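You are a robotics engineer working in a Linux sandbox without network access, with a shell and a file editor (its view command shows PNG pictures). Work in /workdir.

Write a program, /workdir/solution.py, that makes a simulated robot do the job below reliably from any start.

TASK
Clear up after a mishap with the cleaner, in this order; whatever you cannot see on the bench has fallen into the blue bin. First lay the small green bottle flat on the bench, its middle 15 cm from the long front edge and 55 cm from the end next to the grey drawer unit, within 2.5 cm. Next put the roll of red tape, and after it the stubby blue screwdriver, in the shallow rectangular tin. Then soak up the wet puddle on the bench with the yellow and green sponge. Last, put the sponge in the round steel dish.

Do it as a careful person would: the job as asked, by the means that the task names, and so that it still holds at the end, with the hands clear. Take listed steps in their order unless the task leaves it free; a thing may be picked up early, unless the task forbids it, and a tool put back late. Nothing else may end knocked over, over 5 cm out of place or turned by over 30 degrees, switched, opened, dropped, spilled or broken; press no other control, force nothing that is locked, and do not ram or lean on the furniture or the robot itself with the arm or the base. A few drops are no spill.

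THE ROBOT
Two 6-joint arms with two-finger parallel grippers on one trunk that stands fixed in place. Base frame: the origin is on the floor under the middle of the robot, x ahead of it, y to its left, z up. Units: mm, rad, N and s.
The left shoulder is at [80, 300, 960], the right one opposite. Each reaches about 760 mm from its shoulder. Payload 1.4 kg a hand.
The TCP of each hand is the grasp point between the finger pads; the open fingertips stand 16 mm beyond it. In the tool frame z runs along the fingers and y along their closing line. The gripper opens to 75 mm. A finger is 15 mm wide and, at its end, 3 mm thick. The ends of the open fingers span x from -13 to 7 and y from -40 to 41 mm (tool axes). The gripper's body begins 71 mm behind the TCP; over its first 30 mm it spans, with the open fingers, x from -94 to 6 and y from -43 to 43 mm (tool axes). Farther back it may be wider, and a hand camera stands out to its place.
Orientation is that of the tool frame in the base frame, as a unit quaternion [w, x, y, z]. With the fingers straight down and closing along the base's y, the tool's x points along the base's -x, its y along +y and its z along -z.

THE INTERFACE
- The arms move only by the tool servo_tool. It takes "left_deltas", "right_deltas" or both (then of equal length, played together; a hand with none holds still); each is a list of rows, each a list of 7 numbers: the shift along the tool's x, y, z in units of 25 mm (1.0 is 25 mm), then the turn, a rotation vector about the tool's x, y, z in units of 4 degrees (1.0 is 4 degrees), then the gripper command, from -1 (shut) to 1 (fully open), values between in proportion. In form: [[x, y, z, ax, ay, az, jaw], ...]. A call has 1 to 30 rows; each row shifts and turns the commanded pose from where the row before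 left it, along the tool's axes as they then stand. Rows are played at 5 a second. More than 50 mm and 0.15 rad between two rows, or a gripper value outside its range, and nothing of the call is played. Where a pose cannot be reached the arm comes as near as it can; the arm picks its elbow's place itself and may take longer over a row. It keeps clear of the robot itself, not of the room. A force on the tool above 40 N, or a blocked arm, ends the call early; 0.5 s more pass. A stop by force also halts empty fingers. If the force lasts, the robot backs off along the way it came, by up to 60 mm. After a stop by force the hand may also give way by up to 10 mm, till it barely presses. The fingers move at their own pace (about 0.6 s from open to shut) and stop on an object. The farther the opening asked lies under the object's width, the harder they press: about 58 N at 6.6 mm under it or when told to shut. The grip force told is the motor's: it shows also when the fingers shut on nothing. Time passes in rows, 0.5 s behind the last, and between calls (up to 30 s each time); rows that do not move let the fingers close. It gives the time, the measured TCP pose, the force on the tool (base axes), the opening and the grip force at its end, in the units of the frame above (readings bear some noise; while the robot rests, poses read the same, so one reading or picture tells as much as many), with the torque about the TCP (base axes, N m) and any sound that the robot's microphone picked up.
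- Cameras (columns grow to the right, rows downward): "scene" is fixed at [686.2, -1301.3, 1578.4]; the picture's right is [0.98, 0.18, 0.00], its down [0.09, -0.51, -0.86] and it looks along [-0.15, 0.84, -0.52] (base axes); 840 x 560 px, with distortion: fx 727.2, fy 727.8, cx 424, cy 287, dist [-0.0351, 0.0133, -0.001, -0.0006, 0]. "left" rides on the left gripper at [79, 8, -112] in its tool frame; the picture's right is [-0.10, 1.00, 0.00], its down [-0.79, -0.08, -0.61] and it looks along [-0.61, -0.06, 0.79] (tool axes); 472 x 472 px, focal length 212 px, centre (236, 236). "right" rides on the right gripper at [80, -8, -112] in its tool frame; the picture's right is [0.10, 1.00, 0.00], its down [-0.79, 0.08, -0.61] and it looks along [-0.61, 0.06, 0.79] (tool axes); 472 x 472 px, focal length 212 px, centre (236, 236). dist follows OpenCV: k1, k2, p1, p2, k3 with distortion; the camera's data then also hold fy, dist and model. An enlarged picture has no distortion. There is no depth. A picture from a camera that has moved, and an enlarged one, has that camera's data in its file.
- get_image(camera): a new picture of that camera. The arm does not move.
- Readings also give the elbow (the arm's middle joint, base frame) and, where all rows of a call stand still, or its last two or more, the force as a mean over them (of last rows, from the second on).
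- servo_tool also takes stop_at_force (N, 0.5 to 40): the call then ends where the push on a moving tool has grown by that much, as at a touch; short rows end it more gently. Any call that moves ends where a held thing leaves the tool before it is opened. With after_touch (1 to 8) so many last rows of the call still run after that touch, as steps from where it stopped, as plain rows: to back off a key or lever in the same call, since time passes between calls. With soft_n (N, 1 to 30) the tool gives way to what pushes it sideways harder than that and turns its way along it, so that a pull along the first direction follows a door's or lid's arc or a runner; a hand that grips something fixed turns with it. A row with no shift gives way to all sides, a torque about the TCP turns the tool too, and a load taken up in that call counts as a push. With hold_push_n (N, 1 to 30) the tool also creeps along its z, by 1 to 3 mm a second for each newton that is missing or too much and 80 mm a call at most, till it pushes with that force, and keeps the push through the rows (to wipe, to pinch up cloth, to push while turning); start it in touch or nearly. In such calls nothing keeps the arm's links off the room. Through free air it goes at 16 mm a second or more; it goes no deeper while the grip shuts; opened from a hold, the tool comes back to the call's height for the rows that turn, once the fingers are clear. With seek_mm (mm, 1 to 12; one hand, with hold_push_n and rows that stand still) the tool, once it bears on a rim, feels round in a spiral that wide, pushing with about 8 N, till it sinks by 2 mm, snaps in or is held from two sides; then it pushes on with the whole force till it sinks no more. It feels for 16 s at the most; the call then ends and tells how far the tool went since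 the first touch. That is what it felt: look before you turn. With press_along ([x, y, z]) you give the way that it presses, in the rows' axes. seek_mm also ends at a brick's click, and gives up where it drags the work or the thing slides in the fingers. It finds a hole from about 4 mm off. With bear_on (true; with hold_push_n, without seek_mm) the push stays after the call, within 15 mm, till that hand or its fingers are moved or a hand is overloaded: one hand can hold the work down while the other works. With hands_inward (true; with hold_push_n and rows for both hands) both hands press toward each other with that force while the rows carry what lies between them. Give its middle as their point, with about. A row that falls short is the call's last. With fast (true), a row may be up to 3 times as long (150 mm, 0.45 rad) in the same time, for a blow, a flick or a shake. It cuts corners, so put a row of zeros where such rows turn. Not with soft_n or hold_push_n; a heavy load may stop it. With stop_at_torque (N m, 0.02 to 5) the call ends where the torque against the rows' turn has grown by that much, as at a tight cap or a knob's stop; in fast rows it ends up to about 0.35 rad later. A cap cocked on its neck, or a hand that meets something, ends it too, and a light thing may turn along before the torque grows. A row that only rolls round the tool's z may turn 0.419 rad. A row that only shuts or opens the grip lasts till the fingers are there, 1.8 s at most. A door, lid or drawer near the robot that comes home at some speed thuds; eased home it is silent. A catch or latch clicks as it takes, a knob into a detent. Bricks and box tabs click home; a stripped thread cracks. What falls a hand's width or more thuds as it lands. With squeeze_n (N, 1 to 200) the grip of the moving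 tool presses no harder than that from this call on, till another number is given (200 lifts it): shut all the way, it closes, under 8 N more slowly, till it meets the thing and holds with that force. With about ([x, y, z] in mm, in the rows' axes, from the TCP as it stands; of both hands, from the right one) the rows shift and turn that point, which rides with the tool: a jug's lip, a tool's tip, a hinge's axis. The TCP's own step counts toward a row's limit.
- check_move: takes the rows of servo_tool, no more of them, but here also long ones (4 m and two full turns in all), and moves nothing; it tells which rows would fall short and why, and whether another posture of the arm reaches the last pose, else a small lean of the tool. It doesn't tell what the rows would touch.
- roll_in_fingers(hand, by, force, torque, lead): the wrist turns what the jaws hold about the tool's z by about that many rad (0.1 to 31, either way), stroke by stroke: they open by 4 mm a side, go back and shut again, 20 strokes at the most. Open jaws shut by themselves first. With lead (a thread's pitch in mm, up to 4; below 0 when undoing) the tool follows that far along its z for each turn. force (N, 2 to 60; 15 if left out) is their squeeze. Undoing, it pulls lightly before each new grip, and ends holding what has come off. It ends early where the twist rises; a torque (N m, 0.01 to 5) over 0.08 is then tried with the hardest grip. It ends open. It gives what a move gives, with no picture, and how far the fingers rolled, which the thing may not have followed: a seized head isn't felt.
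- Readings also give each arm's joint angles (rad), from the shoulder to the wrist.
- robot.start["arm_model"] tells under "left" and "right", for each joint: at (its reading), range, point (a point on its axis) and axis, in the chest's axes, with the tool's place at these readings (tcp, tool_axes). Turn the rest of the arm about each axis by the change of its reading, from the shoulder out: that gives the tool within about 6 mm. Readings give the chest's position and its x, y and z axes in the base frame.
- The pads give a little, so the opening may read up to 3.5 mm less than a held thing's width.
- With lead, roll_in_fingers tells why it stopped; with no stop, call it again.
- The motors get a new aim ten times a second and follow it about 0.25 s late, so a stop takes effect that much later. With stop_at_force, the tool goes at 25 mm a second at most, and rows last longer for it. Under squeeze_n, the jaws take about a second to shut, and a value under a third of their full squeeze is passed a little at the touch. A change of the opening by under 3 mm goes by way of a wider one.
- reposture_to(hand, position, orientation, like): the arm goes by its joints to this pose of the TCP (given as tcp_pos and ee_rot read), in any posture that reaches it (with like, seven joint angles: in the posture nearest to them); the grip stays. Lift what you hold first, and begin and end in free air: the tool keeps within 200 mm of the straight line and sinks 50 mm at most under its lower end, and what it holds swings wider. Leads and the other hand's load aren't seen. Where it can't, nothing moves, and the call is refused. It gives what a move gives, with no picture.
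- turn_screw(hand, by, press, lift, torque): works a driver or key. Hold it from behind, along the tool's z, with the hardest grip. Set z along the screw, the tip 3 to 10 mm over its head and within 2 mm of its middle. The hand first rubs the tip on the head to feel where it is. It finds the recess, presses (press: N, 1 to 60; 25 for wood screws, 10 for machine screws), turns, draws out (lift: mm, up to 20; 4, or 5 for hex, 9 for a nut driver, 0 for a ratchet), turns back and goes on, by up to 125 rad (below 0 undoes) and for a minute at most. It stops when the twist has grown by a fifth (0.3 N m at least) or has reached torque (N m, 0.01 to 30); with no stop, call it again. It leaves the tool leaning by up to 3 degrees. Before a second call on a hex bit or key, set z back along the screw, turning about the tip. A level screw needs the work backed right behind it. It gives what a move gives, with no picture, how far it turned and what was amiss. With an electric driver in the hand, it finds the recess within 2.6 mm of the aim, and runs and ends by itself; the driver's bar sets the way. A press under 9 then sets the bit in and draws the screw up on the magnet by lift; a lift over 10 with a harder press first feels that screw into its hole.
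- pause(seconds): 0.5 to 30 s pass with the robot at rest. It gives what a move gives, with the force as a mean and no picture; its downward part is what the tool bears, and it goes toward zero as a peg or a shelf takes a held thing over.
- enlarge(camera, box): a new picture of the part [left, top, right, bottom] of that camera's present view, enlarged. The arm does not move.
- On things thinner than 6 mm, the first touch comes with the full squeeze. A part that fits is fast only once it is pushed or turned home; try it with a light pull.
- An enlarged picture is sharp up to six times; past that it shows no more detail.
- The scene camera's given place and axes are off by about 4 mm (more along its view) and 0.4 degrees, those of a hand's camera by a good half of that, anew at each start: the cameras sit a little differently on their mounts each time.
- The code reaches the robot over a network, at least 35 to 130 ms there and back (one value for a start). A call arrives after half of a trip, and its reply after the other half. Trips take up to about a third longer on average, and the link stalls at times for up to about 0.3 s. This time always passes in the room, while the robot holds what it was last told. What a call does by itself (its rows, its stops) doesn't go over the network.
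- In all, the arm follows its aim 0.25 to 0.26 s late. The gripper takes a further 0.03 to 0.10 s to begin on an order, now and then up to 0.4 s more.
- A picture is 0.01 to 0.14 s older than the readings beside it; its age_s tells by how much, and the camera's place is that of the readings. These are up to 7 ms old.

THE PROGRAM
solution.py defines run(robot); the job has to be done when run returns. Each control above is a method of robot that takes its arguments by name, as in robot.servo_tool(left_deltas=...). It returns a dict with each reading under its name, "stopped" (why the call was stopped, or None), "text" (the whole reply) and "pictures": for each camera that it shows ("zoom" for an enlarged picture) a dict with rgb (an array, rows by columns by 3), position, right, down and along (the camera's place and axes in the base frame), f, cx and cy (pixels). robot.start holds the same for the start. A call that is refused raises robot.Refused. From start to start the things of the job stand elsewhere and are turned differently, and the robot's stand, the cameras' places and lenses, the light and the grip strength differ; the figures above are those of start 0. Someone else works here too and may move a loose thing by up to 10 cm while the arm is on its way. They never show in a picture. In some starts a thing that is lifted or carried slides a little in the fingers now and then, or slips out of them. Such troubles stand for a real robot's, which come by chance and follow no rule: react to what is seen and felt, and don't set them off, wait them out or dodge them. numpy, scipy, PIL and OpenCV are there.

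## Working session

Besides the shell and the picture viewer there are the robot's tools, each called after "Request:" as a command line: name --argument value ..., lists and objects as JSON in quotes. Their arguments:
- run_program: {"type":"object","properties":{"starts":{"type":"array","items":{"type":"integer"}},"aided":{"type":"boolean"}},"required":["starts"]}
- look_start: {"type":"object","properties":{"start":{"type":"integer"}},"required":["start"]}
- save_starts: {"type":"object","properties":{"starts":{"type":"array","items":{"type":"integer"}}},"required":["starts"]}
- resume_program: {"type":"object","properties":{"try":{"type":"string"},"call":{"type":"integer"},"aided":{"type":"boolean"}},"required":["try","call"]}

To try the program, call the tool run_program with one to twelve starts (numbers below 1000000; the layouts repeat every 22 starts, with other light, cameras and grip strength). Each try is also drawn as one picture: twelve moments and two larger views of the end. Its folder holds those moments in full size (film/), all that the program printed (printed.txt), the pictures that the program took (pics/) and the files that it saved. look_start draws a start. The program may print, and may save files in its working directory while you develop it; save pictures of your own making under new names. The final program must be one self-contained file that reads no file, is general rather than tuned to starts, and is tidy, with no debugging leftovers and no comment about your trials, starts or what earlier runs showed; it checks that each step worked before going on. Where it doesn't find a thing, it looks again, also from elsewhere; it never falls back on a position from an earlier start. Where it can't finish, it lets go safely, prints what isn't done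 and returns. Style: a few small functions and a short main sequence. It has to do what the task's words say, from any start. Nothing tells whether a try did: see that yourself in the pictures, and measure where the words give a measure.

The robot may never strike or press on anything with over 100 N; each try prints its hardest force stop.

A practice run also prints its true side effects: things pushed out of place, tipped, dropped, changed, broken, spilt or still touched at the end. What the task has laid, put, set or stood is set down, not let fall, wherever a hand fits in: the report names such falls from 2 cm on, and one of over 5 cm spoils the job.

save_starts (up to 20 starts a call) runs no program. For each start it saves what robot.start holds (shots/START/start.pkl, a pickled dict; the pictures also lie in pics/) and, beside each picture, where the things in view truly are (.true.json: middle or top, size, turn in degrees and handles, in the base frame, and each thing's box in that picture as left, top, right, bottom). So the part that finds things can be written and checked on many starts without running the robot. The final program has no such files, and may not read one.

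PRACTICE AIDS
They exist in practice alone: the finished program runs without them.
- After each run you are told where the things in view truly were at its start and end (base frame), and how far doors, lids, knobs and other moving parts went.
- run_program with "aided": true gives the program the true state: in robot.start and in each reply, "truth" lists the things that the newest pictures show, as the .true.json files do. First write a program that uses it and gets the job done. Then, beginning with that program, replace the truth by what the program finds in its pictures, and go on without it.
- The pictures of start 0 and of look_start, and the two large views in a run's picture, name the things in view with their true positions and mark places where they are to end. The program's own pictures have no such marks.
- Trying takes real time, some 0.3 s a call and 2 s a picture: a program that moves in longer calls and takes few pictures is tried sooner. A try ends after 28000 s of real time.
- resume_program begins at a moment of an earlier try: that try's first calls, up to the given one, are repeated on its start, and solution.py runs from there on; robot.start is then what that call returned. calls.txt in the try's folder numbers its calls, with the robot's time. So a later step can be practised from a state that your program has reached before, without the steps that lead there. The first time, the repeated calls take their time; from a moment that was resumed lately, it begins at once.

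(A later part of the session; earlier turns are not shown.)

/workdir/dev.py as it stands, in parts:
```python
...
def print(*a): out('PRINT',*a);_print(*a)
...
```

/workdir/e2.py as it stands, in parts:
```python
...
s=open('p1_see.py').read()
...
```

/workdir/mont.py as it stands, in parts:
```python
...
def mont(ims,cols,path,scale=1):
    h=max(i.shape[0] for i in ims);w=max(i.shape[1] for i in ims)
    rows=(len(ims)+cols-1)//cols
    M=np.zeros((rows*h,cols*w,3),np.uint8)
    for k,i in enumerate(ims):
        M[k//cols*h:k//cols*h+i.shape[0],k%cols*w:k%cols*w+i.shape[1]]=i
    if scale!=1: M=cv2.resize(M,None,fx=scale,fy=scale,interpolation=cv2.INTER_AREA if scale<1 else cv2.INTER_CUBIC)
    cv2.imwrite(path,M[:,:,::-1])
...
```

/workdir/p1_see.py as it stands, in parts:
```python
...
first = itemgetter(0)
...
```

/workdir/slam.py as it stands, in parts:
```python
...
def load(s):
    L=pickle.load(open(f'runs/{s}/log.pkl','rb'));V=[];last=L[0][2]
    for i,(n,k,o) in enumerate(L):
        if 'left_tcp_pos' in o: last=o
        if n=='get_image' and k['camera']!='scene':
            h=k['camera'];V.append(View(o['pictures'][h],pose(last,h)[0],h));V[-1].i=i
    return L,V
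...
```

Request:
run_program --starts '[110,111,112,113,114,115,116]' --aided false

```text
start 110: the program ran to its end; ended at 630 s after 375 calls; force stops 0; side effects: none; picture: runs/020_start110/film.png
truly, at the start (base frame, mm): cleaner bottle middle [534.0, -229.0, 786.0], turned -166.0 degrees; insulating tape middle [591.0, -168.0, 773.0], turned -90.0 degrees; cleaner tin middle [603.0, -484.0, 776.0], turned -100.0 degrees; stubby screwdriver middle [510.0, -140.0, 780.0], turned -90.0 degrees; sponge middle [658.0, 113.0, 776.0]; screw dish middle [616.0, 317.0, 781.0], turned -5.0 degrees; bottle cap middle [521.0, -179.0, 786.0], turned -166.0 degrees; steel bin middle [570.0, -180.0, 802.0], turned -90.0 degrees; core offcut middle [625.0, -261.0, 767.0], turned 8.0 degrees; core offcut middle [564.0, -90.0, 767.0], turned 109.0 degrees; core offcut middle [624.0, -96.0, 767.0], turned -71.0 degrees; choke core middle [756.0, -347.0, 778.0], turned -125.0 degrees; copper coil middle [752.0, -360.0, 778.0], turned -125.0 degrees; dust brush middle [750.0, 230.0, 768.0], turned -86.0 degrees; copper coil middle [766.0, -339.0, 778.0], turned -125.0 degrees; steel yoke middle [781.0, -365.0, 778.0], turned -125.0 degrees
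truly, at the end (base frame, mm): cleaner bottle middle [581.0, 28.0, 782.0], turned 96.0 degrees; wide bench top top [650.0, -120.0, 760.0], turned -90.0 degrees; insulating tape middle [606.0, -462.0, 773.0], turned -140.0 degrees; cleaner tin middle [616.0, -489.0, 776.0], turned -94.0 degrees; stubby screwdriver middle [615.0, -504.0, 787.0], turned 124.0 degrees; sponge middle [616.0, 320.0, 806.0]; screw dish middle [616.0, 317.0, 781.0], turned -5.0 degrees; core offcut middle [625.0, -262.0, 767.0], turned 8.0 degrees; steel bin middle [570.0, -180.0, 802.0], turned -90.0 degrees; scrap scale tare button middle [754.0, 410.0, 779.0], slid to -0.0 (shut 0.0, open 2.0); copper coil middle [752.0, -360.0, 778.0], turned -125.0 degrees; choke core middle [765.0, -442.0, 778.0], turned -70.0 degrees; choke core middle [756.0, -347.0, 778.0], turned -125.0 degrees; copper coil middle [765.0, -429.0, 778.0], turned -70.0 degrees; copper coil middle [773.0, -452.0, 778.0], turned -70.0 degrees; copper coil middle [766.0, -339.0, 778.0], turned -125.0 degrees
truly, parts that move: scrap scale tare button slides from 0 (shut) to 2 (open) mm: -0 at the start, -0 to -0 on the way, -0 at the end; supply rocker switch turns from -11 (shut) to 11 (open) degrees: -11 at the start, -11 to -11 on the way, -11 at the end; supply fan wheel turns from 0 (shut) to 360 (open) degrees: 0 at the start, 0 to 0 on the way, 0 at the end; dead supply fan wheel turns from 0 (shut) to 360 (open) degrees: 0 at the start, 0 to 0 on the way, 0 at the end
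Trying again, because the sponge had to be drawn nearer.
Trying again, because the sponge is not in the hand.
Trying again, because the sponge had to be drawn nearer.
Trying again, because something is under the left hand.
Trying again, because something is under the right hand.
Trying again, because something is under the right hand.

start 111: the program ran to its end; ended at 404 s after 228 calls; force stops 0; side effects: none; picture: runs/020_start111/film.png
truly, at the start (base frame, mm): cleaner bottle middle [484.0, -229.0, 786.0], turned -166.0 degrees; insulating tape middle [541.0, -168.0, 773.0], turned -90.0 degrees; cleaner tin middle [510.0, -471.0, 776.0], turned 146.0 degrees; stubby screwdriver middle [460.0, -140.0, 780.0], turned -90.0 degrees; sponge middle [619.0, 39.0, 776.0]; screw dish middle [478.0, 295.0, 781.0], turned 92.0 degrees; bottle cap middle [471.0, -179.0, 786.0], turned -166.0 degrees; steel bin middle [520.0, -180.0, 802.0], turned -90.0 degrees; core offcut middle [575.0, -261.0, 767.0], turned 8.0 degrees; core offcut middle [514.0, -90.0, 767.0], turned 109.0 degrees; core offcut middle [574.0, -96.0, 767.0], turned -71.0 degrees; choke core middle [706.0, -347.0, 778.0], turned -125.0 degrees; copper coil middle [702.0, -360.0, 778.0], turned -125.0 degrees; dust brush middle [700.0, 230.0, 768.0], turned -86.0 degrees; copper coil middle [716.0, -339.0, 778.0], turned -125.0 degrees; steel yoke middle [731.0, -365.0, 778.0], turned -125.0 degrees
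truly, at the end (base frame, mm): cleaner bottle middle [539.0, 29.0, 782.0], turned 100.0 degrees; wide bench top top [600.0, -120.0, 760.0], turned -90.0 degrees; insulating tape middle [525.0, -495.0, 773.0], turned -101.0 degrees; cleaner tin middle [509.0, -470.0, 776.0], turned 146.0 degrees; stubby screwdriver middle [496.0, -457.0, 788.0], turned -77.0 degrees; sponge middle [481.0, 292.0, 790.0]; screw dish middle [478.0, 295.0, 781.0], turned 92.0 degrees; core offcut middle [575.0, -261.0, 767.0], turned 9.0 degrees; steel bin middle [520.0, -180.0, 802.0], turned -90.0 degrees; copper coil middle [702.0, -360.0, 778.0], turned -125.0 degrees; choke core middle [706.0, -347.0, 778.0], turned -125.0 degrees; choke core middle [715.0, -442.0, 778.0], turned -70.0 degrees; copper coil middle [715.0, -429.0, 778.0], turned -70.0 degrees; copper coil middle [716.0, -339.0, 778.0], turned -125.0 degrees; copper coil middle [723.0, -452.0, 778.0], turned -70.0 degrees; steel yoke middle [731.0, -365.0, 778.0], turned -125.0 degrees
truly, parts that move: supply rocker switch turns from -11 (shut) to 11 (open) degrees: -11 at the start, -11 to -11 on the way, -11 at the end; dead supply fan wheel turns from 0 (shut) to 360 (open) degrees: 0 at the start, 0 to 0 on the way, 0 at the end; scrap scale tare button slides from 0 (shut) to 2 (open) mm: -0 at the start, -0 to -0 on the way, -0 at the end; supply fan wheel turns from 0 (shut) to 360 (open) degrees: 0 at the start, 0 to 0 on the way, 0 at the end

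start 112: the program ran to its end; ended at 436 s after 232 calls; force stops 0; side effects: none; picture: runs/020_start112/film.png
truly, at the start (base frame, mm): cleaner bottle middle [484.0, -179.0, 786.0], turned -166.0 degrees; insulating tape middle [541.0, -118.0, 773.0], turned -90.0 degrees; cleaner tin middle [528.0, -404.0, 776.0], turned -110.0 degrees; stubby screwdriver middle [460.0, -90.0, 780.0], turned -90.0 degrees; sponge middle [630.0, 97.0, 776.0]; screw dish middle [451.0, 340.0, 781.0], turned 15.0 degrees; bottle cap middle [471.0, -129.0, 786.0], turned -166.0 degrees; core offcut middle [575.0, -211.0, 767.0], turned 8.0 degrees; steel bin middle [520.0, -130.0, 802.0], turned -90.0 degrees; core offcut middle [514.0, -40.0, 767.0], turned 109.0 degrees; copper coil middle [702.0, -310.0, 778.0], turned -125.0 degrees; choke core middle [706.0, -297.0, 778.0], turned -125.0 degrees; dust brush middle [700.0, 280.0, 768.0], turned -86.0 degrees; core offcut middle [574.0, -46.0, 767.0], turned -71.0 degrees; copper coil middle [716.0, -289.0, 778.0], turned -125.0 degrees; copper coil middle [715.0, -379.0, 778.0], turned -70.0 degrees
truly, at the end (base frame, mm): cleaner bottle middle [532.0, 74.0, 782.0], turned 96.0 degrees; wide bench top top [600.0, -70.0, 760.0], turned -90.0 degrees; insulating tape middle [520.0, -372.0, 773.0], turned -36.0 degrees; cleaner tin middle [523.0, -403.0, 776.0], turned -107.0 degrees; stubby screwdriver middle [528.0, -416.0, 788.0], turned 77.0 degrees; sponge middle [456.0, 337.0, 790.0]; screw dish middle [451.0, 340.0, 781.0], turned 15.0 degrees; core offcut middle [575.0, -211.0, 767.0], turned 8.0 degrees; choke core middle [715.0, -392.0, 778.0], turned -70.0 degrees; copper coil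 middle [715.0, -379.0, 778.0], turned -70.0 degrees; copper coil middle [702.0, -310.0, 778.0], turned -125.0 degrees; steel bin middle [520.0, -130.0, 802.0], turned -90.0 degrees; copper coil middle [723.0, -402.0, 778.0], turned -70.0 degrees; choke core middle [706.0, -297.0, 778.0], turned -125.0 degrees; copper coil middle [716.0, -289.0, 778.0], turned -125.0 degrees; steel yoke middle [744.0, -381.0, 778.0], turned -70.0 degrees
truly, parts that move: supply rocker switch turns from -11 (shut) to 11 (open) degrees: -11 at the start, -11 to -11 on the way, -11 at the end; scrap scale tare button slides from 0 (shut) to 2 (open) mm: -0 at the start, -0 to -0 on the way, -0 at the end; dead supply fan wheel turns from 0 (shut) to 360 (open) degrees: 0 at the start, 0 to 0 on the way, 0 at the end; supply fan wheel turns from 0 (shut) to 360 (open) degrees: 0 at the start, 0 to 0 on the way, 0 at the end
Trying again, because the right arm was stopped: stopped in row 6 (right hand): the held thing left the tool; the commanded pose is now the measured one.

start 113: the program ran to its end; ended at 401 s after 220 calls; force stops 0; side effects: none; picture: runs/020_start113/film.png
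truly, at the start (base frame, mm): cleaner bottle middle [484.0, -229.0, 786.0], turned -166.0 degrees; insulating tape middle [541.0, -168.0, 773.0], turned -90.0 degrees; cleaner tin middle [551.0, -479.0, 776.0], turned -127.0 degrees; stubby screwdriver middle [460.0, -140.0, 780.0], turned -90.0 degrees; sponge middle [650.0, 59.0, 776.0]; screw dish middle [488.0, 329.0, 781.0], turned 11.0 degrees; bottle cap middle [471.0, -179.0, 786.0], turned -166.0 degrees; steel bin middle [520.0, -180.0, 802.0], turned -90.0 degrees; core offcut middle [575.0, -261.0, 767.0], turned 8.0 degrees; core offcut middle [514.0, -90.0, 767.0], turned 109.0 degrees; copper coil middle [702.0, -360.0, 778.0], turned -125.0 degrees; copper coil middle [716.0, -339.0, 778.0], turned -125.0 degrees; dust brush middle [700.0, 230.0, 768.0], turned -86.0 degrees; steel yoke middle [731.0, -365.0, 778.0], turned -125.0 degrees; copper coil middle [715.0, -429.0, 778.0], turned -70.0 degrees; choke core middle [715.0, -442.0, 778.0], turned -70.0 degrees
truly, at the end (base frame, mm): cleaner bottle middle [533.0, 29.0, 782.0], turned 100.0 degrees; wide bench top top [600.0, -120.0, 760.0], turned -90.0 degrees; insulating tape middle [559.0, -452.0, 773.0], turned -50.0 degrees; cleaner tin middle [555.0, -483.0, 776.0], turned -121.0 degrees; stubby screwdriver middle [569.0, -506.0, 780.0], turned 40.0 degrees; sponge middle [491.0, 328.0, 790.0]; screw dish middle [488.0, 329.0, 781.0], turned 11.0 degrees; core offcut middle [575.0, -261.0, 767.0], turned 8.0 degrees; steel bin middle [520.0, -180.0, 802.0], turned -90.0 degrees; copper coil middle [702.0, -360.0, 778.0], turned -125.0 degrees; scrap scale tare button middle [704.0, 410.0, 779.0], slid to -0.0 (shut 0.0, open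 2.0); choke core middle [706.0, -347.0, 778.0], turned -125.0 degrees; choke core middle [715.0, -442.0, 778.0], turned -70.0 degrees; copper coil middle [715.0, -429.0, 778.0], turned -70.0 degrees; copper coil middle [716.0, -339.0, 778.0], turned -125.0 degrees; copper coil middle [723.0, -452.0, 778.0], turned -70.0 degrees
truly, parts that move: scrap scale tare button slides from 0 (shut) to 2 (open) mm: -0 at the start, -0 to -0 on the way, -0 at the end; supply rocker switch turns from -11 (shut) to 11 (open) degrees: -11 at the start, -11 to -11 on the way, -11 at the end; dead supply fan wheel turns from 0 (shut) to 360 (open) degrees: 0 at the start, 0 to 0 on the way, 0 at the end; supply fan wheel turns from 0 (shut) to 360 (open) degrees: 0 at the start, 0 to 0 on the way, 0 at the end
Trying again, because the screwdriver is not where it was.

start 114: the program ran to its end; ended at 383 s after 206 calls; force stops 0; side effects: none; picture: runs/020_start114/film.png
truly, at the start (base frame, mm): cleaner bottle middle [434.0, -179.0, 786.0], turned -166.0 degrees; wide bench top top [550.0, -70.0, 760.0], turned -90.0 degrees; insulating tape middle [491.0, -118.0, 773.0], turned -90.0 degrees; cleaner tin middle [526.0, -332.0, 776.0], turned -82.0 degrees; stubby screwdriver middle [410.0, -90.0, 780.0], turned -90.0 degrees; sponge middle [591.0, 75.0, 776.0]; screw dish middle [397.0, 353.0, 781.0], turned 17.0 degrees; core offcut middle [525.0, -211.0, 767.0], turned 8.0 degrees; bottle cap middle [421.0, -129.0, 786.0], turned -166.0 degrees; steel bin middle [470.0, -130.0, 802.0], turned -90.0 degrees; copper coil middle [652.0, -310.0, 778.0], turned -125.0 degrees; choke core middle [656.0, -297.0, 778.0], turned -125.0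 degrees; dust brush middle [650.0, 280.0, 768.0], turned -86.0 degrees; copper coil middle [666.0, -289.0, 778.0], turned -125.0 degrees; core offcut middle [464.0, -40.0, 767.0], turned 109.0 degrees; copper coil middle [665.0, -379.0, 778.0], turned -70.0 degrees
truly, at the end (base frame, mm): cleaner bottle middle [487.0, 74.0, 782.0], turned 94.0 degrees; insulating tape middle [539.0, -360.0, 773.0], turned -103.0 degrees; cleaner tin middle [524.0, -334.0, 776.0], turned -80.0 degrees; stubby screwdriver middle [520.0, -315.0, 787.0], turned -35.0 degrees; sponge middle [400.0, 350.0, 790.0]; screw dish middle [397.0, 353.0, 781.0], turned 17.0 degrees; scrap scale tare button middle [654.0, 460.0, 779.0], slid to -0.0 (shut 0.0, open 2.0); choke core middle [665.0, -392.0, 778.0], turned -70.0 degrees; copper coil middle [665.0, -379.0, 778.0], turned -70.0 degrees; core offcut middle [525.0, -211.0, 767.0], turned 9.0 degrees; copper coil middle [673.0, -402.0, 778.0], turned -70.0 degrees; copper coil middle [652.0, -310.0, 778.0], turned -125.0 degrees; choke core middle [656.0, -297.0, 778.0], turned -125.0 degrees; steel yoke middle [694.0, -381.0, 778.0], turned -70.0 degrees; dust brush middle [650.0, 280.0, 768.0], turned -86.0 degrees; copper coil middle [666.0, -289.0, 778.0], turned -125.0 degrees
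truly, parts that move: supply rocker switch turns from -11 (shut) to 11 (open) degrees: -11 at the start, -11 to -11 on the way, -11 at the end; scrap scale tare button slides from 0 (shut) to 2 (open) mm: -0 at the start, -0 to -0 on the way, -0 at the end; dead supply fan wheel turns from 0 (shut) to 360 (open) degrees: 0 at the start, 0 to 0 on the way, 0 at the end; supply fan wheel turns from 0 (shut) to 360 (open) degrees: 0 at the start, 0 to 0 on the way, 0 at the end

start 115: the program ran to its end; ended at 378 s after 207 calls; force stops 0; side effects: none; picture: runs/020_start115/film.png
truly, at the start (base frame, mm): cleaner bottle middle [484.0, -229.0, 786.0], turned -166.0 degrees; insulating tape middle [541.0, -168.0, 773.0], turned -90.0 degrees; cleaner tin middle [465.0, -489.0, 776.0], turned -113.0 degrees; stubby screwdriver middle [460.0, -140.0, 780.0], turned -90.0 degrees; sponge middle [570.0, 119.0, 776.0]; screw dish middle [492.0, 338.0, 781.0], turned 87.0 degrees; bottle cap middle [471.0, -179.0, 786.0], turned -166.0 degrees; steel bin middle [520.0, -180.0, 802.0], turned -90.0 degrees; core offcut middle [575.0, -261.0, 767.0], turned 8.0 degrees; core offcut middle [514.0, -90.0, 767.0], turned 109.0 degrees; core offcut middle [574.0, -96.0, 767.0], turned -71.0 degrees; choke core middle [706.0, -347.0, 778.0], turned -125.0 degrees; copper coil middle [702.0, -360.0, 778.0], turned -125.0 degrees; dust brush middle [700.0, 230.0, 768.0], turned -86.0 degrees; copper coil middle [716.0, -339.0, 778.0], turned -125.0 degrees; scrap scale tare button middle [704.0, 410.0, 779.0], slid to -0.0 (shut 0.0, open 2.0)
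truly, at the end (base frame, mm): cleaner bottle middle [534.0, 37.0, 782.0], turned 105.0 degrees; wide bench top top [600.0, -120.0, 760.0], turned -90.0 degrees; insulating tape middle [467.0, -526.0, 773.0], turned -119.0 degrees; cleaner tin middle [466.0, -496.0, 776.0], turned -112.0 degrees; stubby screwdriver middle [470.0, -478.0, 787.0], turned -69.0 degrees; sponge middle [494.0, 340.0, 790.0]; screw dish middle [492.0, 338.0, 781.0], turned 87.0 degrees; core offcut middle [575.0, -261.0, 767.0], turned 8.0 degrees; steel bin middle [520.0, -180.0, 802.0], turned -90.0 degrees; copper coil middle [702.0, -360.0, 778.0], turned -125.0 degrees; scrap scale tare button middle [704.0, 410.0, 779.0], slid to -0.0 (shut 0.0, open 2.0); choke core middle [706.0, -347.0, 778.0], turned -125.0 degrees; choke core middle [715.0, -442.0, 778.0], turned -70.0 degrees; copper coil middle [715.0, -429.0, 778.0], turned -70.0 degrees; copper coil middle [716.0, -339.0, 778.0], turned -125.0 degrees; copper coil middle [723.0, -452.0, 778.0], turned -70.0 degrees
truly, parts that move: scrap scale tare button slides from 0 (shut) to 2 (open) mm: -0 at the start, -0 to -0 on the way, -0 at the end; supply rocker switch turns from -11 (shut) to 11 (open) degrees: -11 at the start, -11 to -11 on the way, -11 at the end; supply fan wheel turns from 0 (shut) to 360 (open) degrees: 0 at the start, 0 to 0 on the way, 0 at the end

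start 116: the program ran to its end; ended at 392 s after 217 calls; force stops 0; side effects: none; picture: runs/020_start116/film.png
truly, at the start (base frame, mm): cleaner bottle middle [484.0, -179.0, 786.0], turned -166.0 degrees; insulating tape middle [541.0, -118.0, 773.0], turned -90.0 degrees; cleaner tin middle [473.0, -377.0, 776.0], turned 173.0 degrees; stubby screwdriver middle [460.0, -90.0, 780.0], turned -90.0 degrees; sponge middle [644.0, 67.0, 776.0]; screw dish middle [528.0, 433.0, 781.0], turned 171.0 degrees; bottle cap middle [471.0, -129.0, 786.0], turned -166.0 degrees; core offcut middle [575.0, -211.0, 767.0], turned 8.0 degrees; steel bin middle [520.0, -130.0, 802.0], turned -90.0 degrees; core offcut middle [514.0, -40.0, 767.0], turned 109.0 degrees; copper coil middle [702.0, -310.0, 778.0], turned -125.0 degrees; choke core middle [706.0, -297.0, 778.0], turned -125.0 degrees; dust brush middle [700.0, 280.0, 768.0], turned -86.0 degrees; core offcut middle [574.0, -46.0, 767.0], turned -71.0 degrees; copper coil middle [716.0, -289.0, 778.0], turned -125.0 degrees; copper coil middle [715.0, -379.0, 778.0], turned -70.0 degrees
truly, at the end (base frame, mm): wide bench top top [600.0, -70.0, 760.0], turned -90.0 degrees; insulating tape middle [451.0, -378.0, 773.0], turned 56.0 degrees; cleaner tin middle [469.0, -384.0, 776.0], turned 171.0 degrees; stubby screwdriver middle [481.0, -401.0, 798.0], turned 158.0 degrees; sponge middle [530.0, 432.0, 790.0]; screw dish middle [528.0, 433.0, 781.0], turned 172.0 degrees; scrap scale tare button middle [704.0, 460.0, 779.0], slid to -0.0 (shut 0.0, open 2.0); choke core middle [715.0, -392.0, 778.0], turned -70.0 degrees; copper coil middle [715.0, -379.0, 778.0], turned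 -70.0 degrees; copper coil middle [723.0, -402.0, 778.0], turned -70.0 degrees; copper coil middle [702.0, -310.0, 778.0], turned -125.0 degrees; steel bin middle [520.0, -130.0, 802.0], turned -90.0 degrees; choke core middle [706.0, -297.0, 778.0], turned -125.0 degrees; dust brush middle [700.0, 280.0, 768.0], turned -86.0 degrees; steel yoke middle [744.0, -381.0, 778.0], turned -70.0 degrees; copper coil middle [716.0, -289.0, 778.0], turned -125.0 degrees
truly, parts that move: scrap scale tare button slides from 0 (shut) to 2 (open) mm: -0 at the start, -0 to -0 on the way, -0 at the end; supply rocker switch turns from -11 (shut) to 11 (open) degrees: -11 at the start, -11 to -11 on the way, -11 at the end; dead supply fan wheel turns from 0 (shut) to 360 (open) degrees: 0 at the start, 0 to 0 on the way, 0 at the end; supply fan wheel turns from 0 (shut) to 360 (open) degrees: 0 at the start, 0 to 0 on the way, 0 at the end
```

View /workdir/runs/020_start116/film.png

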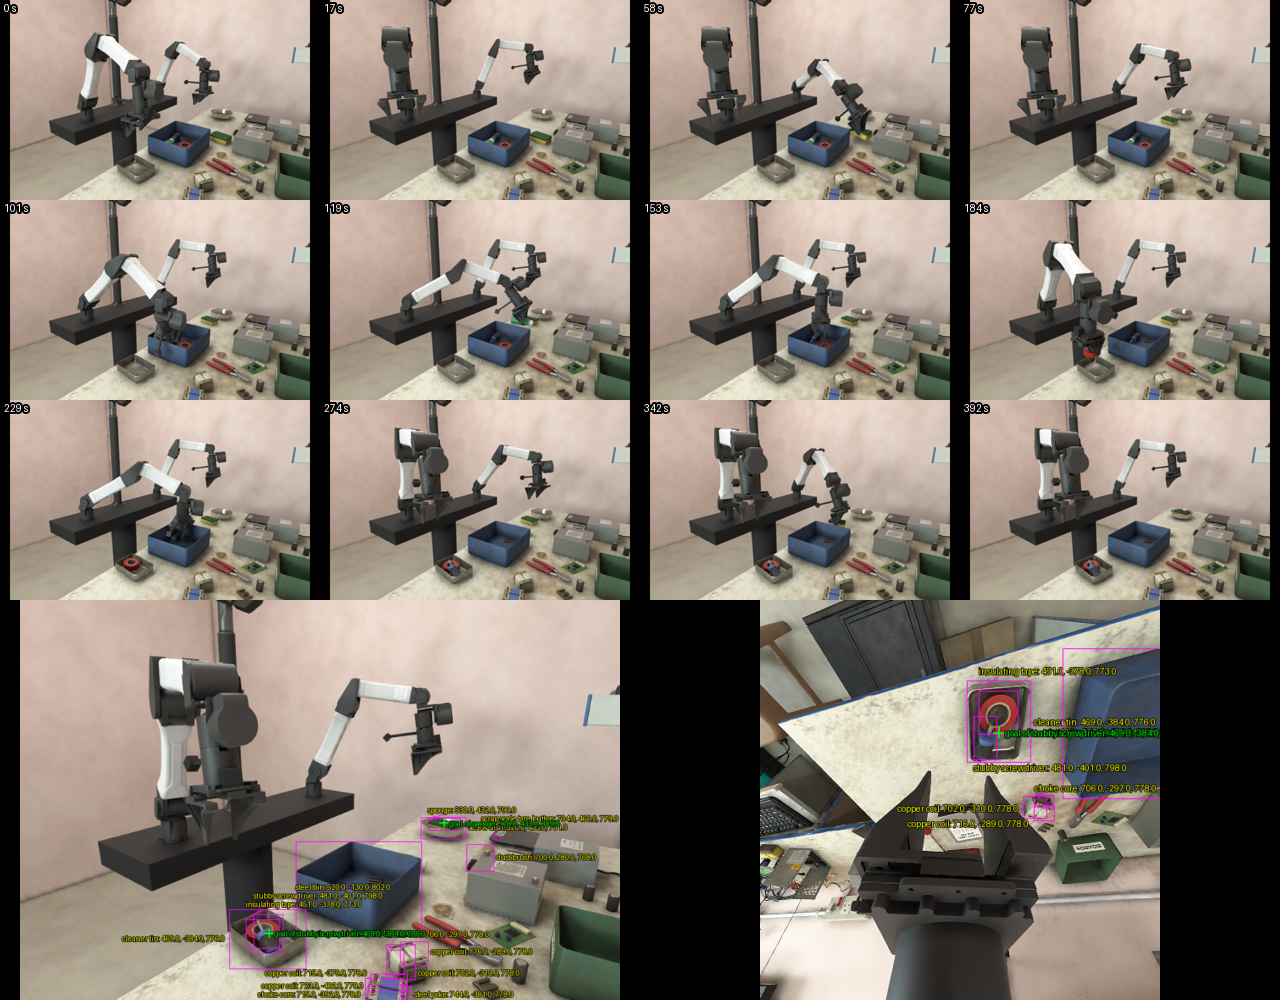

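View /workdir/runs/020_start110/film.png

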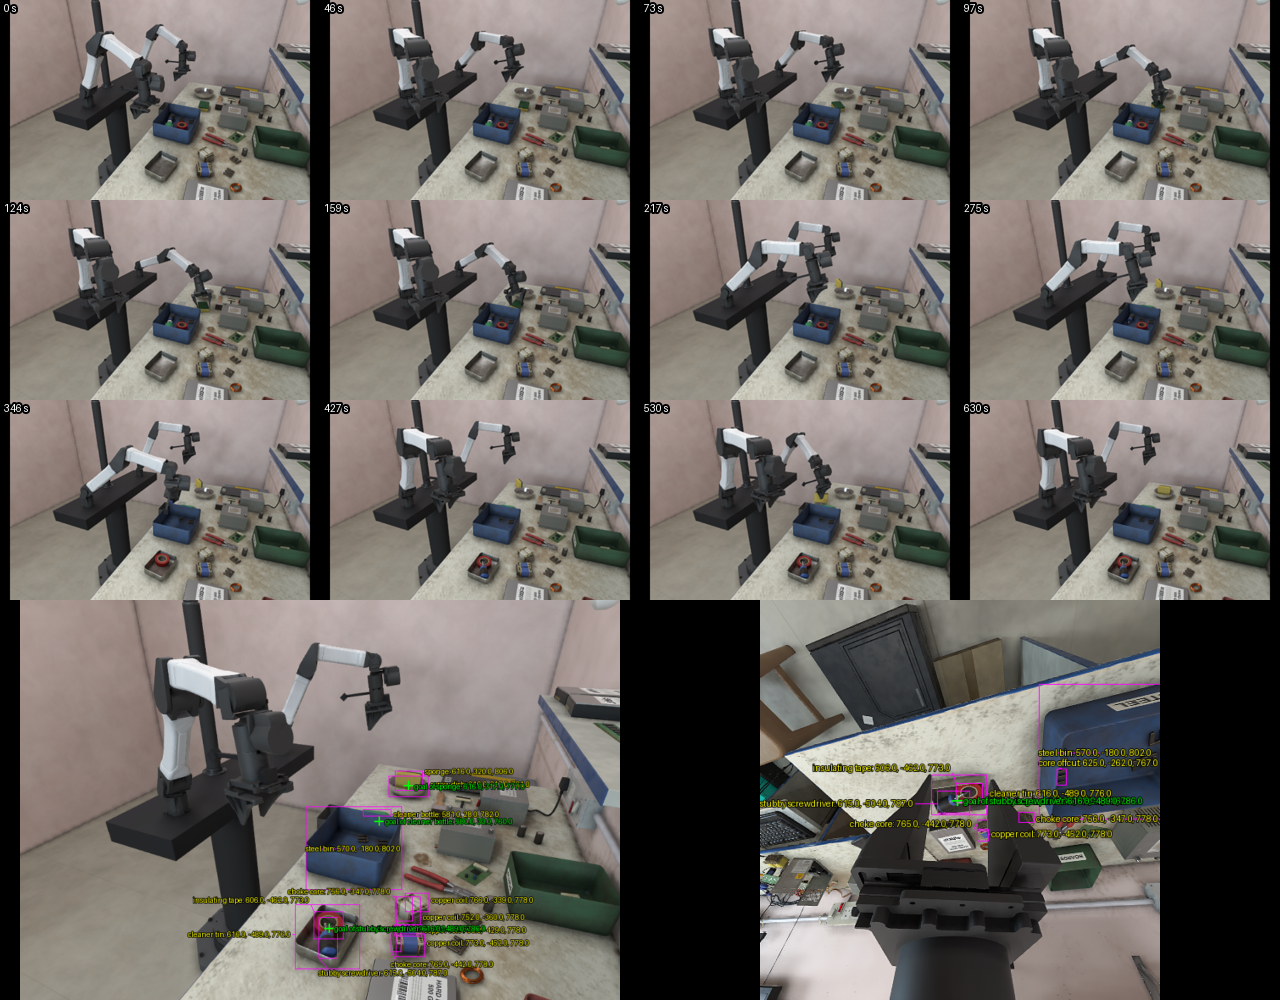

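```bash
cd /workdir && ls runs/020_start116 runs/020_start116/film; ls runs/020_start116/pics | head -100 | tr '\n' ' '; head -20 runs/020_start116/calls.txt; cat show.py; cat mont.py
```

```text
runs/020_start116:
calls.txt
film
film.png
pics
printed.txt
solution.py

runs/020_start116/film:
00_0s.png
01_17s.png
02_58s.png
03_77s.png
04_101s.png
05_119s.png
06_153s.png
07_184s.png
08_229s.png
09_274s.png
10_342s.png
11_392s.png
000_left.json 000_left.png 000_right.json 000_right.png 000_scene.json 000_scene.png 003_right.json 003_right.png 006_right.json 006_right.png 008_right.json 008_right.png 012_left.json 012_left.png 014_left.json 014_left.png 016_left.json 016_left.png 020_left.json 020_left.png 024_left.json 024_left.png 027_left.json 027_left.png 037_left.json 037_left.png 040_left.json 040_left.png 051_left.json 051_left.png 055_right.json 055_right.png 060_right.json 060_right.png 062_right.json 062_right.png 072_right.json 072_right.png 079_right.json 079_right.png 088_right.json 088_right.png 091_right.json 091_right.png 095_right.json 095_right.png 102_right.json 102_right.png 114_right.json 114_right.png 116_right.json 116_right.png 120_right.json 120_right.png 121_right.json 121_right.png 136_right.json 136_right.png 138_right.json 138_right.png 142_right.json 142_right.png 144_right.json 144_right.png 158_right.json 158_right.png 161_right.json 161_right.png 163_right.json 163_right.png 177_right.json 177_right.png 180_left.json 180_left.png 183_left.json 183_left.png 185_left.json 185_left.png 188_left.json 188_left.png 190_left.json 190_left.png 198_left.json 198_left.png 229_left.json 229_left.png 231_left.json 231_left.png 233_left.json 233_left.png 236_left.json 236_left.png 239_left.json 239_left.png 249_left.json 249_left.png 253_right.json 253_right.png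 1 1.1 s servo_tool
2 3.5 s servo_tool
3 3.6 s get_image
4 6.0 s servo_tool
5 6.0 s get_image
6 8.6 s servo_tool
7 8.6 s get_image
8 9.5 s servo_tool
9 11.9 s servo_tool
10 12.0 s get_image
11 14.3 s servo_tool
12 14.4 s get_image
13 16.9 s servo_tool
14 16.9 s get_image
15 40.6 s servo_tool
16 40.7 s get_image
17 43.5 s servo_tool
18 45.8 s servo_tool
19 45.8 s get_image
20 48.1 s servo_tool
import sys,pickle,cv2
from mont import mont
L=pickle.load(open(f'runs/{sys.argv[1]}/log.pkl','rb'))
idx=[i for i,(n,k,o) in enumerate(L) if n=='get_image']
a=sys.argv[2]
if ':' in a: lo,hi=map(int,a.split(':')); sel=[i for i in idx if lo<=i<=hi]
else: sel=list(map(int,a.split(',')))
ims=[]
for i in sel:
    im=L[i][2]['pictures'][L[i][1]['camera']]['rgb'][:330].copy();cv2.putText(im,str(i),(5,22),0,.7,(255,255,0),2);ims.append(im)
mont(ims,int(sys.argv[3]) if len(sys.argv)>3 else 4,'v/show.png',float(sys.argv[4]) if len(sys.argv)>4 else 0.8);print(sel)
import pickle,cv2,numpy as np,sys
def mont(ims,cols,path,scale=1):
    h=max(i.shape[0] for i in ims);w=max(i.shape[1] for i in ims)
    rows=(len(ims)+cols-1)//cols
    M=np.zeros((rows*h,cols*w,3),np.uint8)
    for k,i in enumerate(ims):
        M[k//cols*h:k//cols*h+i.shape[0],k%cols*w:k%cols*w+i.shape[1]]=i
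    if scale!=1: M=cv2.resize(M,None,fx=scale,fy=scale,interpolation=cv2.INTER_AREA if scale<1 else cv2.INTER_CUBIC)
    cv2.imwrite(path,M[:,:,::-1])
if __name__=='__main__':
  for g in range(0,22,4):
    ims=[]
    for s in range(g,min(g+4,22)):
        d=pickle.load(open(f'shots/{s}/start.pkl','rb'))
        im=d['pictures']['scene']['rgb'].copy()
        cv2.putText(im,str(s),(10,30),0,1,(255,255,0),2)
        ims.append(im)
    mont(ims,2,f'v/scene{g}.png')
```

```bash
cd /workdir && cat > sp.py <<'EOF'
# montage of a clean run's own pictures: sp.py run lo:hi|i,j [cols] [scale]
import sys,glob,cv2,os
from mont import mont
fs=sorted(glob.glob(f'runs/{sys.argv[1]}/pics/*.png'));fs=[f for f in fs if not os.path.basename(f).startswith('000')]
num=lambda f:int(os.path.basename(f)[:3])
a=sys.argv[2]
if ':' in a: lo,hi=map(int,a.split(':'));fs=[f for f in fs if lo<=num(f)<=hi]
else: fs=[f for f in fs if num(f) in map(int,a.split(','))]
ims=[]
for f in fs:
    im=cv2.imread(f)[:330,:,::-1].copy();cv2.putText(im,os.path.basename(f)[:5],(5,22),0,.7,(255,255,0),2);ims.append(im)
mont(ims,int(sys.argv[3]) if len(sys.argv)>3 else 4,'v/show.png',float(sys.argv[4]) if len(sys.argv)>4 else 0.8);print([num(f) for f in fs])
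EOF
python3 sp.py 020_start116 158,161,163,177,180,183,229,231,249,253 4 0.85; cp v/show.png v/a.png; python3 sp.py 020_start110 18:130 6 0.6
```

```text
[158, 161, 163, 177, 180, 183, 229, 231, 249, 253]
[19, 21, 25, 31, 44, 48, 54, 71, 75, 82, 94, 98, 102, 116, 118]
```

View /workdir/v/a.png

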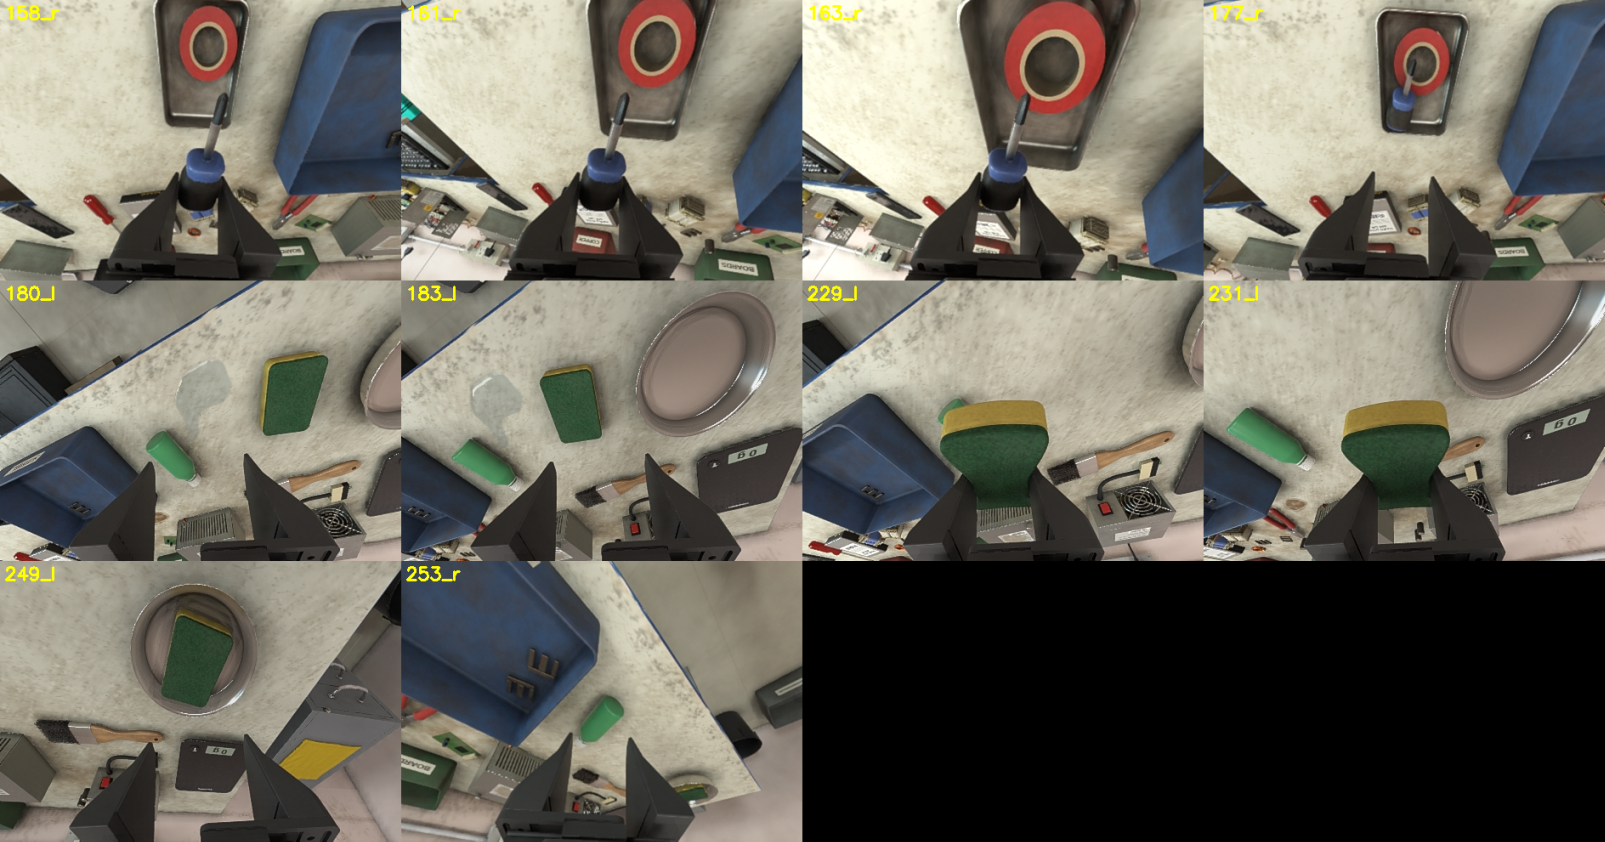

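View /workdir/v/show.png

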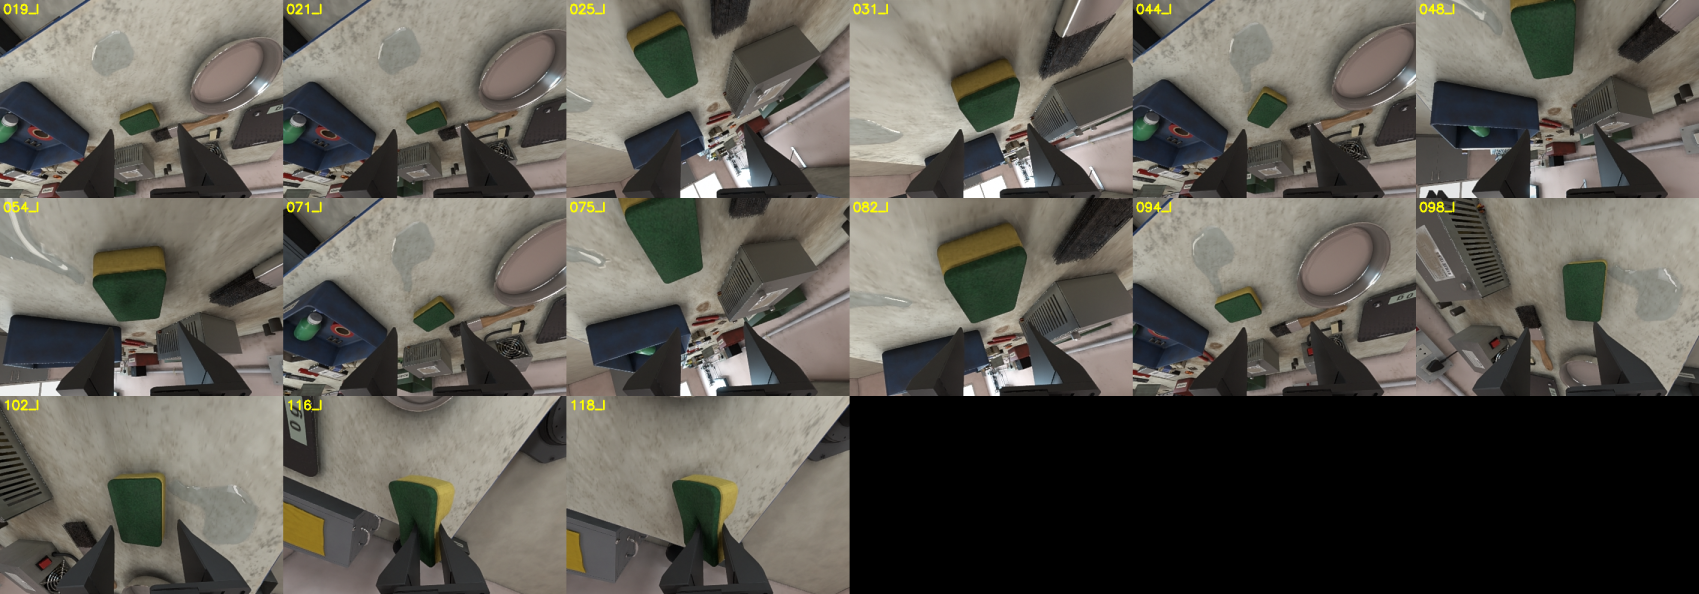

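```bash
cd /workdir && python3 sp.py 020_start116 88:144 4 0.85; cat intin.py; python3 intin.py 2>&1 | tail -50
```

```text
[88, 91, 95, 102, 114, 116, 120, 121, 136, 138, 142, 144]
import pickle,sys,numpy as np
from scipy.spatial.transform import Rotation as R
for r in sys.argv[1:]:
    L=pickle.load(open(f'/workdir/runs/{r}/log.pkl','rb'))
    T={};last=None;print(r)
    for i,(n,k,o) in enumerate(L):
        for t in o.get('truth') or []: T[t['name']]=t
        if all(x in T for x in('insulating tape','cleaner tin','stubby screwdriver')) and n=='servo_tool' and 'right_deltas' in k:
            tin=T['cleaner tin'];a=np.radians(tin['yaw'])
            def loc(p):
                d=np.subtract(p,tin['centre']);return (round(d[0]*np.cos(a)+d[1]*np.sin(a)),round(-d[0]*np.sin(a)+d[1]*np.cos(a)),int(p[2]))
            s=T['stubby screwdriver'];h=np.array(s['handles'][0]);c=np.array(s['centre'])
            rise=np.degrees(np.arctan2(c[2]-h[2],np.linalg.norm((c-h)[:2])))
            l=loc(h)
            if abs(l[0])<70 and abs(l[1])<50 and l[2]<830 and np.linalg.norm(np.subtract(o['right_tcp_pos'],h))<40:
                print(i,'handle',l,'yaw %d rise %d'%((s['yaw']-tin['yaw'])%360,rise),'tape',loc(T['insulating tape']['centre']),T['insulating tape']['tilt'],'tin',[int(x) for x in tin['centre']],int(tin['yaw']),tin['tilt'],'o',o['right_opening'],'Fz',o['right_ft_force'][2])
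```

View /workdir/v/show.png

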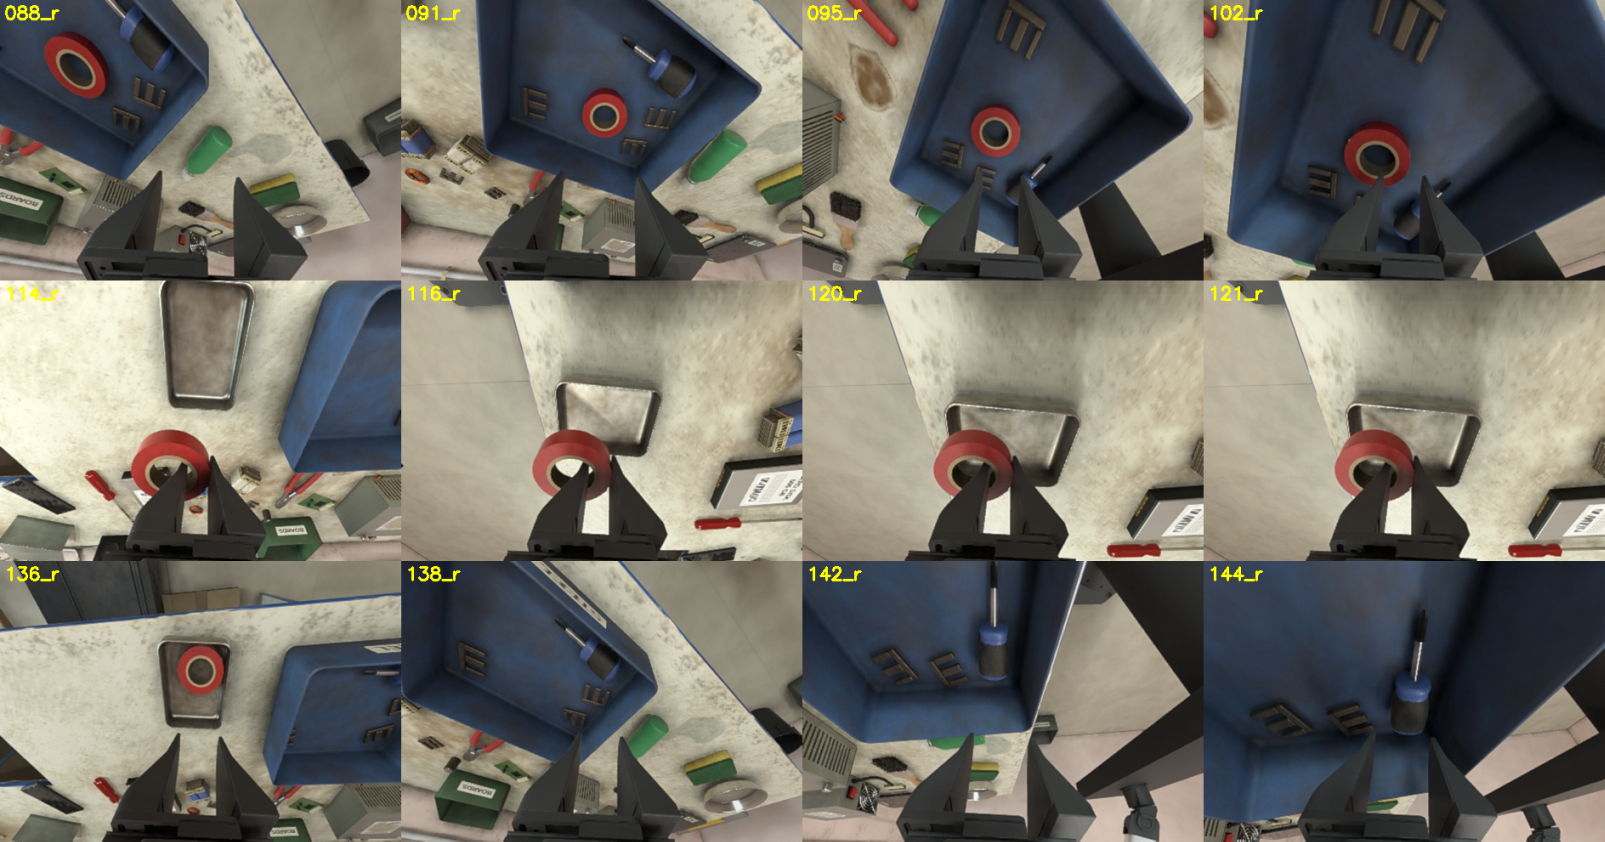

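```bash
cd /workdir && export OMP_NUM_THREADS=1 OPENBLAS_NUM_THREADS=1; ls runs | tr '\n' ' '; cat > t36.py <<'EOF'
import pickle,sys,glob,numpy as np
for f in sorted(glob.glob('runs/01[2-9]*/log.pkl')):
    L=pickle.load(open(f,'rb'));T={};first=None
    for i,(n,k,o) in enumerate(L):
        for t in o.get('truth') or []: T[t['name']]=t
        if first is None and all(x in T for x in('insulating tape','cleaner tin')):
            tin=T['cleaner tin']
            if np.linalg.norm(np.subtract(T['insulating tape']['centre'],tin['centre']))<45 and n=='get_image' and o['right_opening']>28: first=(dict(tin),dict(T['insulating tape']))
    if not all(x in T for x in('insulating tape','cleaner tin','stubby screwdriver')) or not first: continue
    def loc(p,tin):
        a=np.radians(tin['yaw']);d=np.subtract(p,tin['centre']);return (round(d[0]*np.cos(a)+d[1]*np.sin(a)),round(-d[0]*np.sin(a)+d[1]*np.cos(a)),int(p[2]))
    tin=T['cleaner tin'];s=T['stubby screwdriver'];h=np.array(s['handles'][0]);c=np.array(s['centre'])
    rise=np.degrees(np.arctan2(c[2]-h[2],np.linalg.norm((c-h)[:2])))
    print(f[5:-8],'tape0',loc(first[1]['centre'],first[0]),'tape',loc(T['insulating tape']['centre'],tin),'handle',loc(h,tin),'yaw %d rise %d'%((s['yaw']-tin['yaw'])%360,rise),'z',c[2],'sponge z',T['sponge']['centre'][2])
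EOF
python3 t36.py
```

```text
003_start0 004_start1 004_start16 004_start4 004_start6 004_start7 004_start9 005_start19 006_start1 007_start2 007_start3 007_start8 008_start0 008_start12 008_start17 008_start20 008_start27 008_start33 008_start35 008_start36 008_start7 008_start9 009_start27 010_start0 010_start1 011_start0 011_start1 011_start16 011_start4 012_start0 012_start22 013_start0 013_start16 013_start20 013_start22 013_start7 013_start9 014_start38 014_start44 014_start47 014_start49 014_start54 014_start66 015_start38 015_start50 015_start52 015_start55 015_start56 015_start57 015_start88 016_start1 016_start14 016_start15 016_start2 016_start4 016_start50 016_start55 017_start17 017_start18 017_start19 017_start20 017_start21 017_start29 017_start55 018_start23 018_start25 018_start26 018_start28 018_start30 018_start32 018_start34 019_start23 019_start32 019_start37 019_start39 019_start40 019_start42 019_start43 020_start110 020_start111 020_start112 020_start113 020_start114 020_start115 020_start116 Traceback (most recent call last):
  File "/workdir/t36.py", line 8, in <module>
    if np.linalg.norm(np.subtract(T['insulating tape']['centre'],tin['centre']))<45 and n=='get_image' and o['right_opening']>28: first=(dict(tin),dict(T['insulating tape']))
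                                                                                                           ~^^^^^^^^^^^^^^^^^
KeyError: 'right_opening'
```

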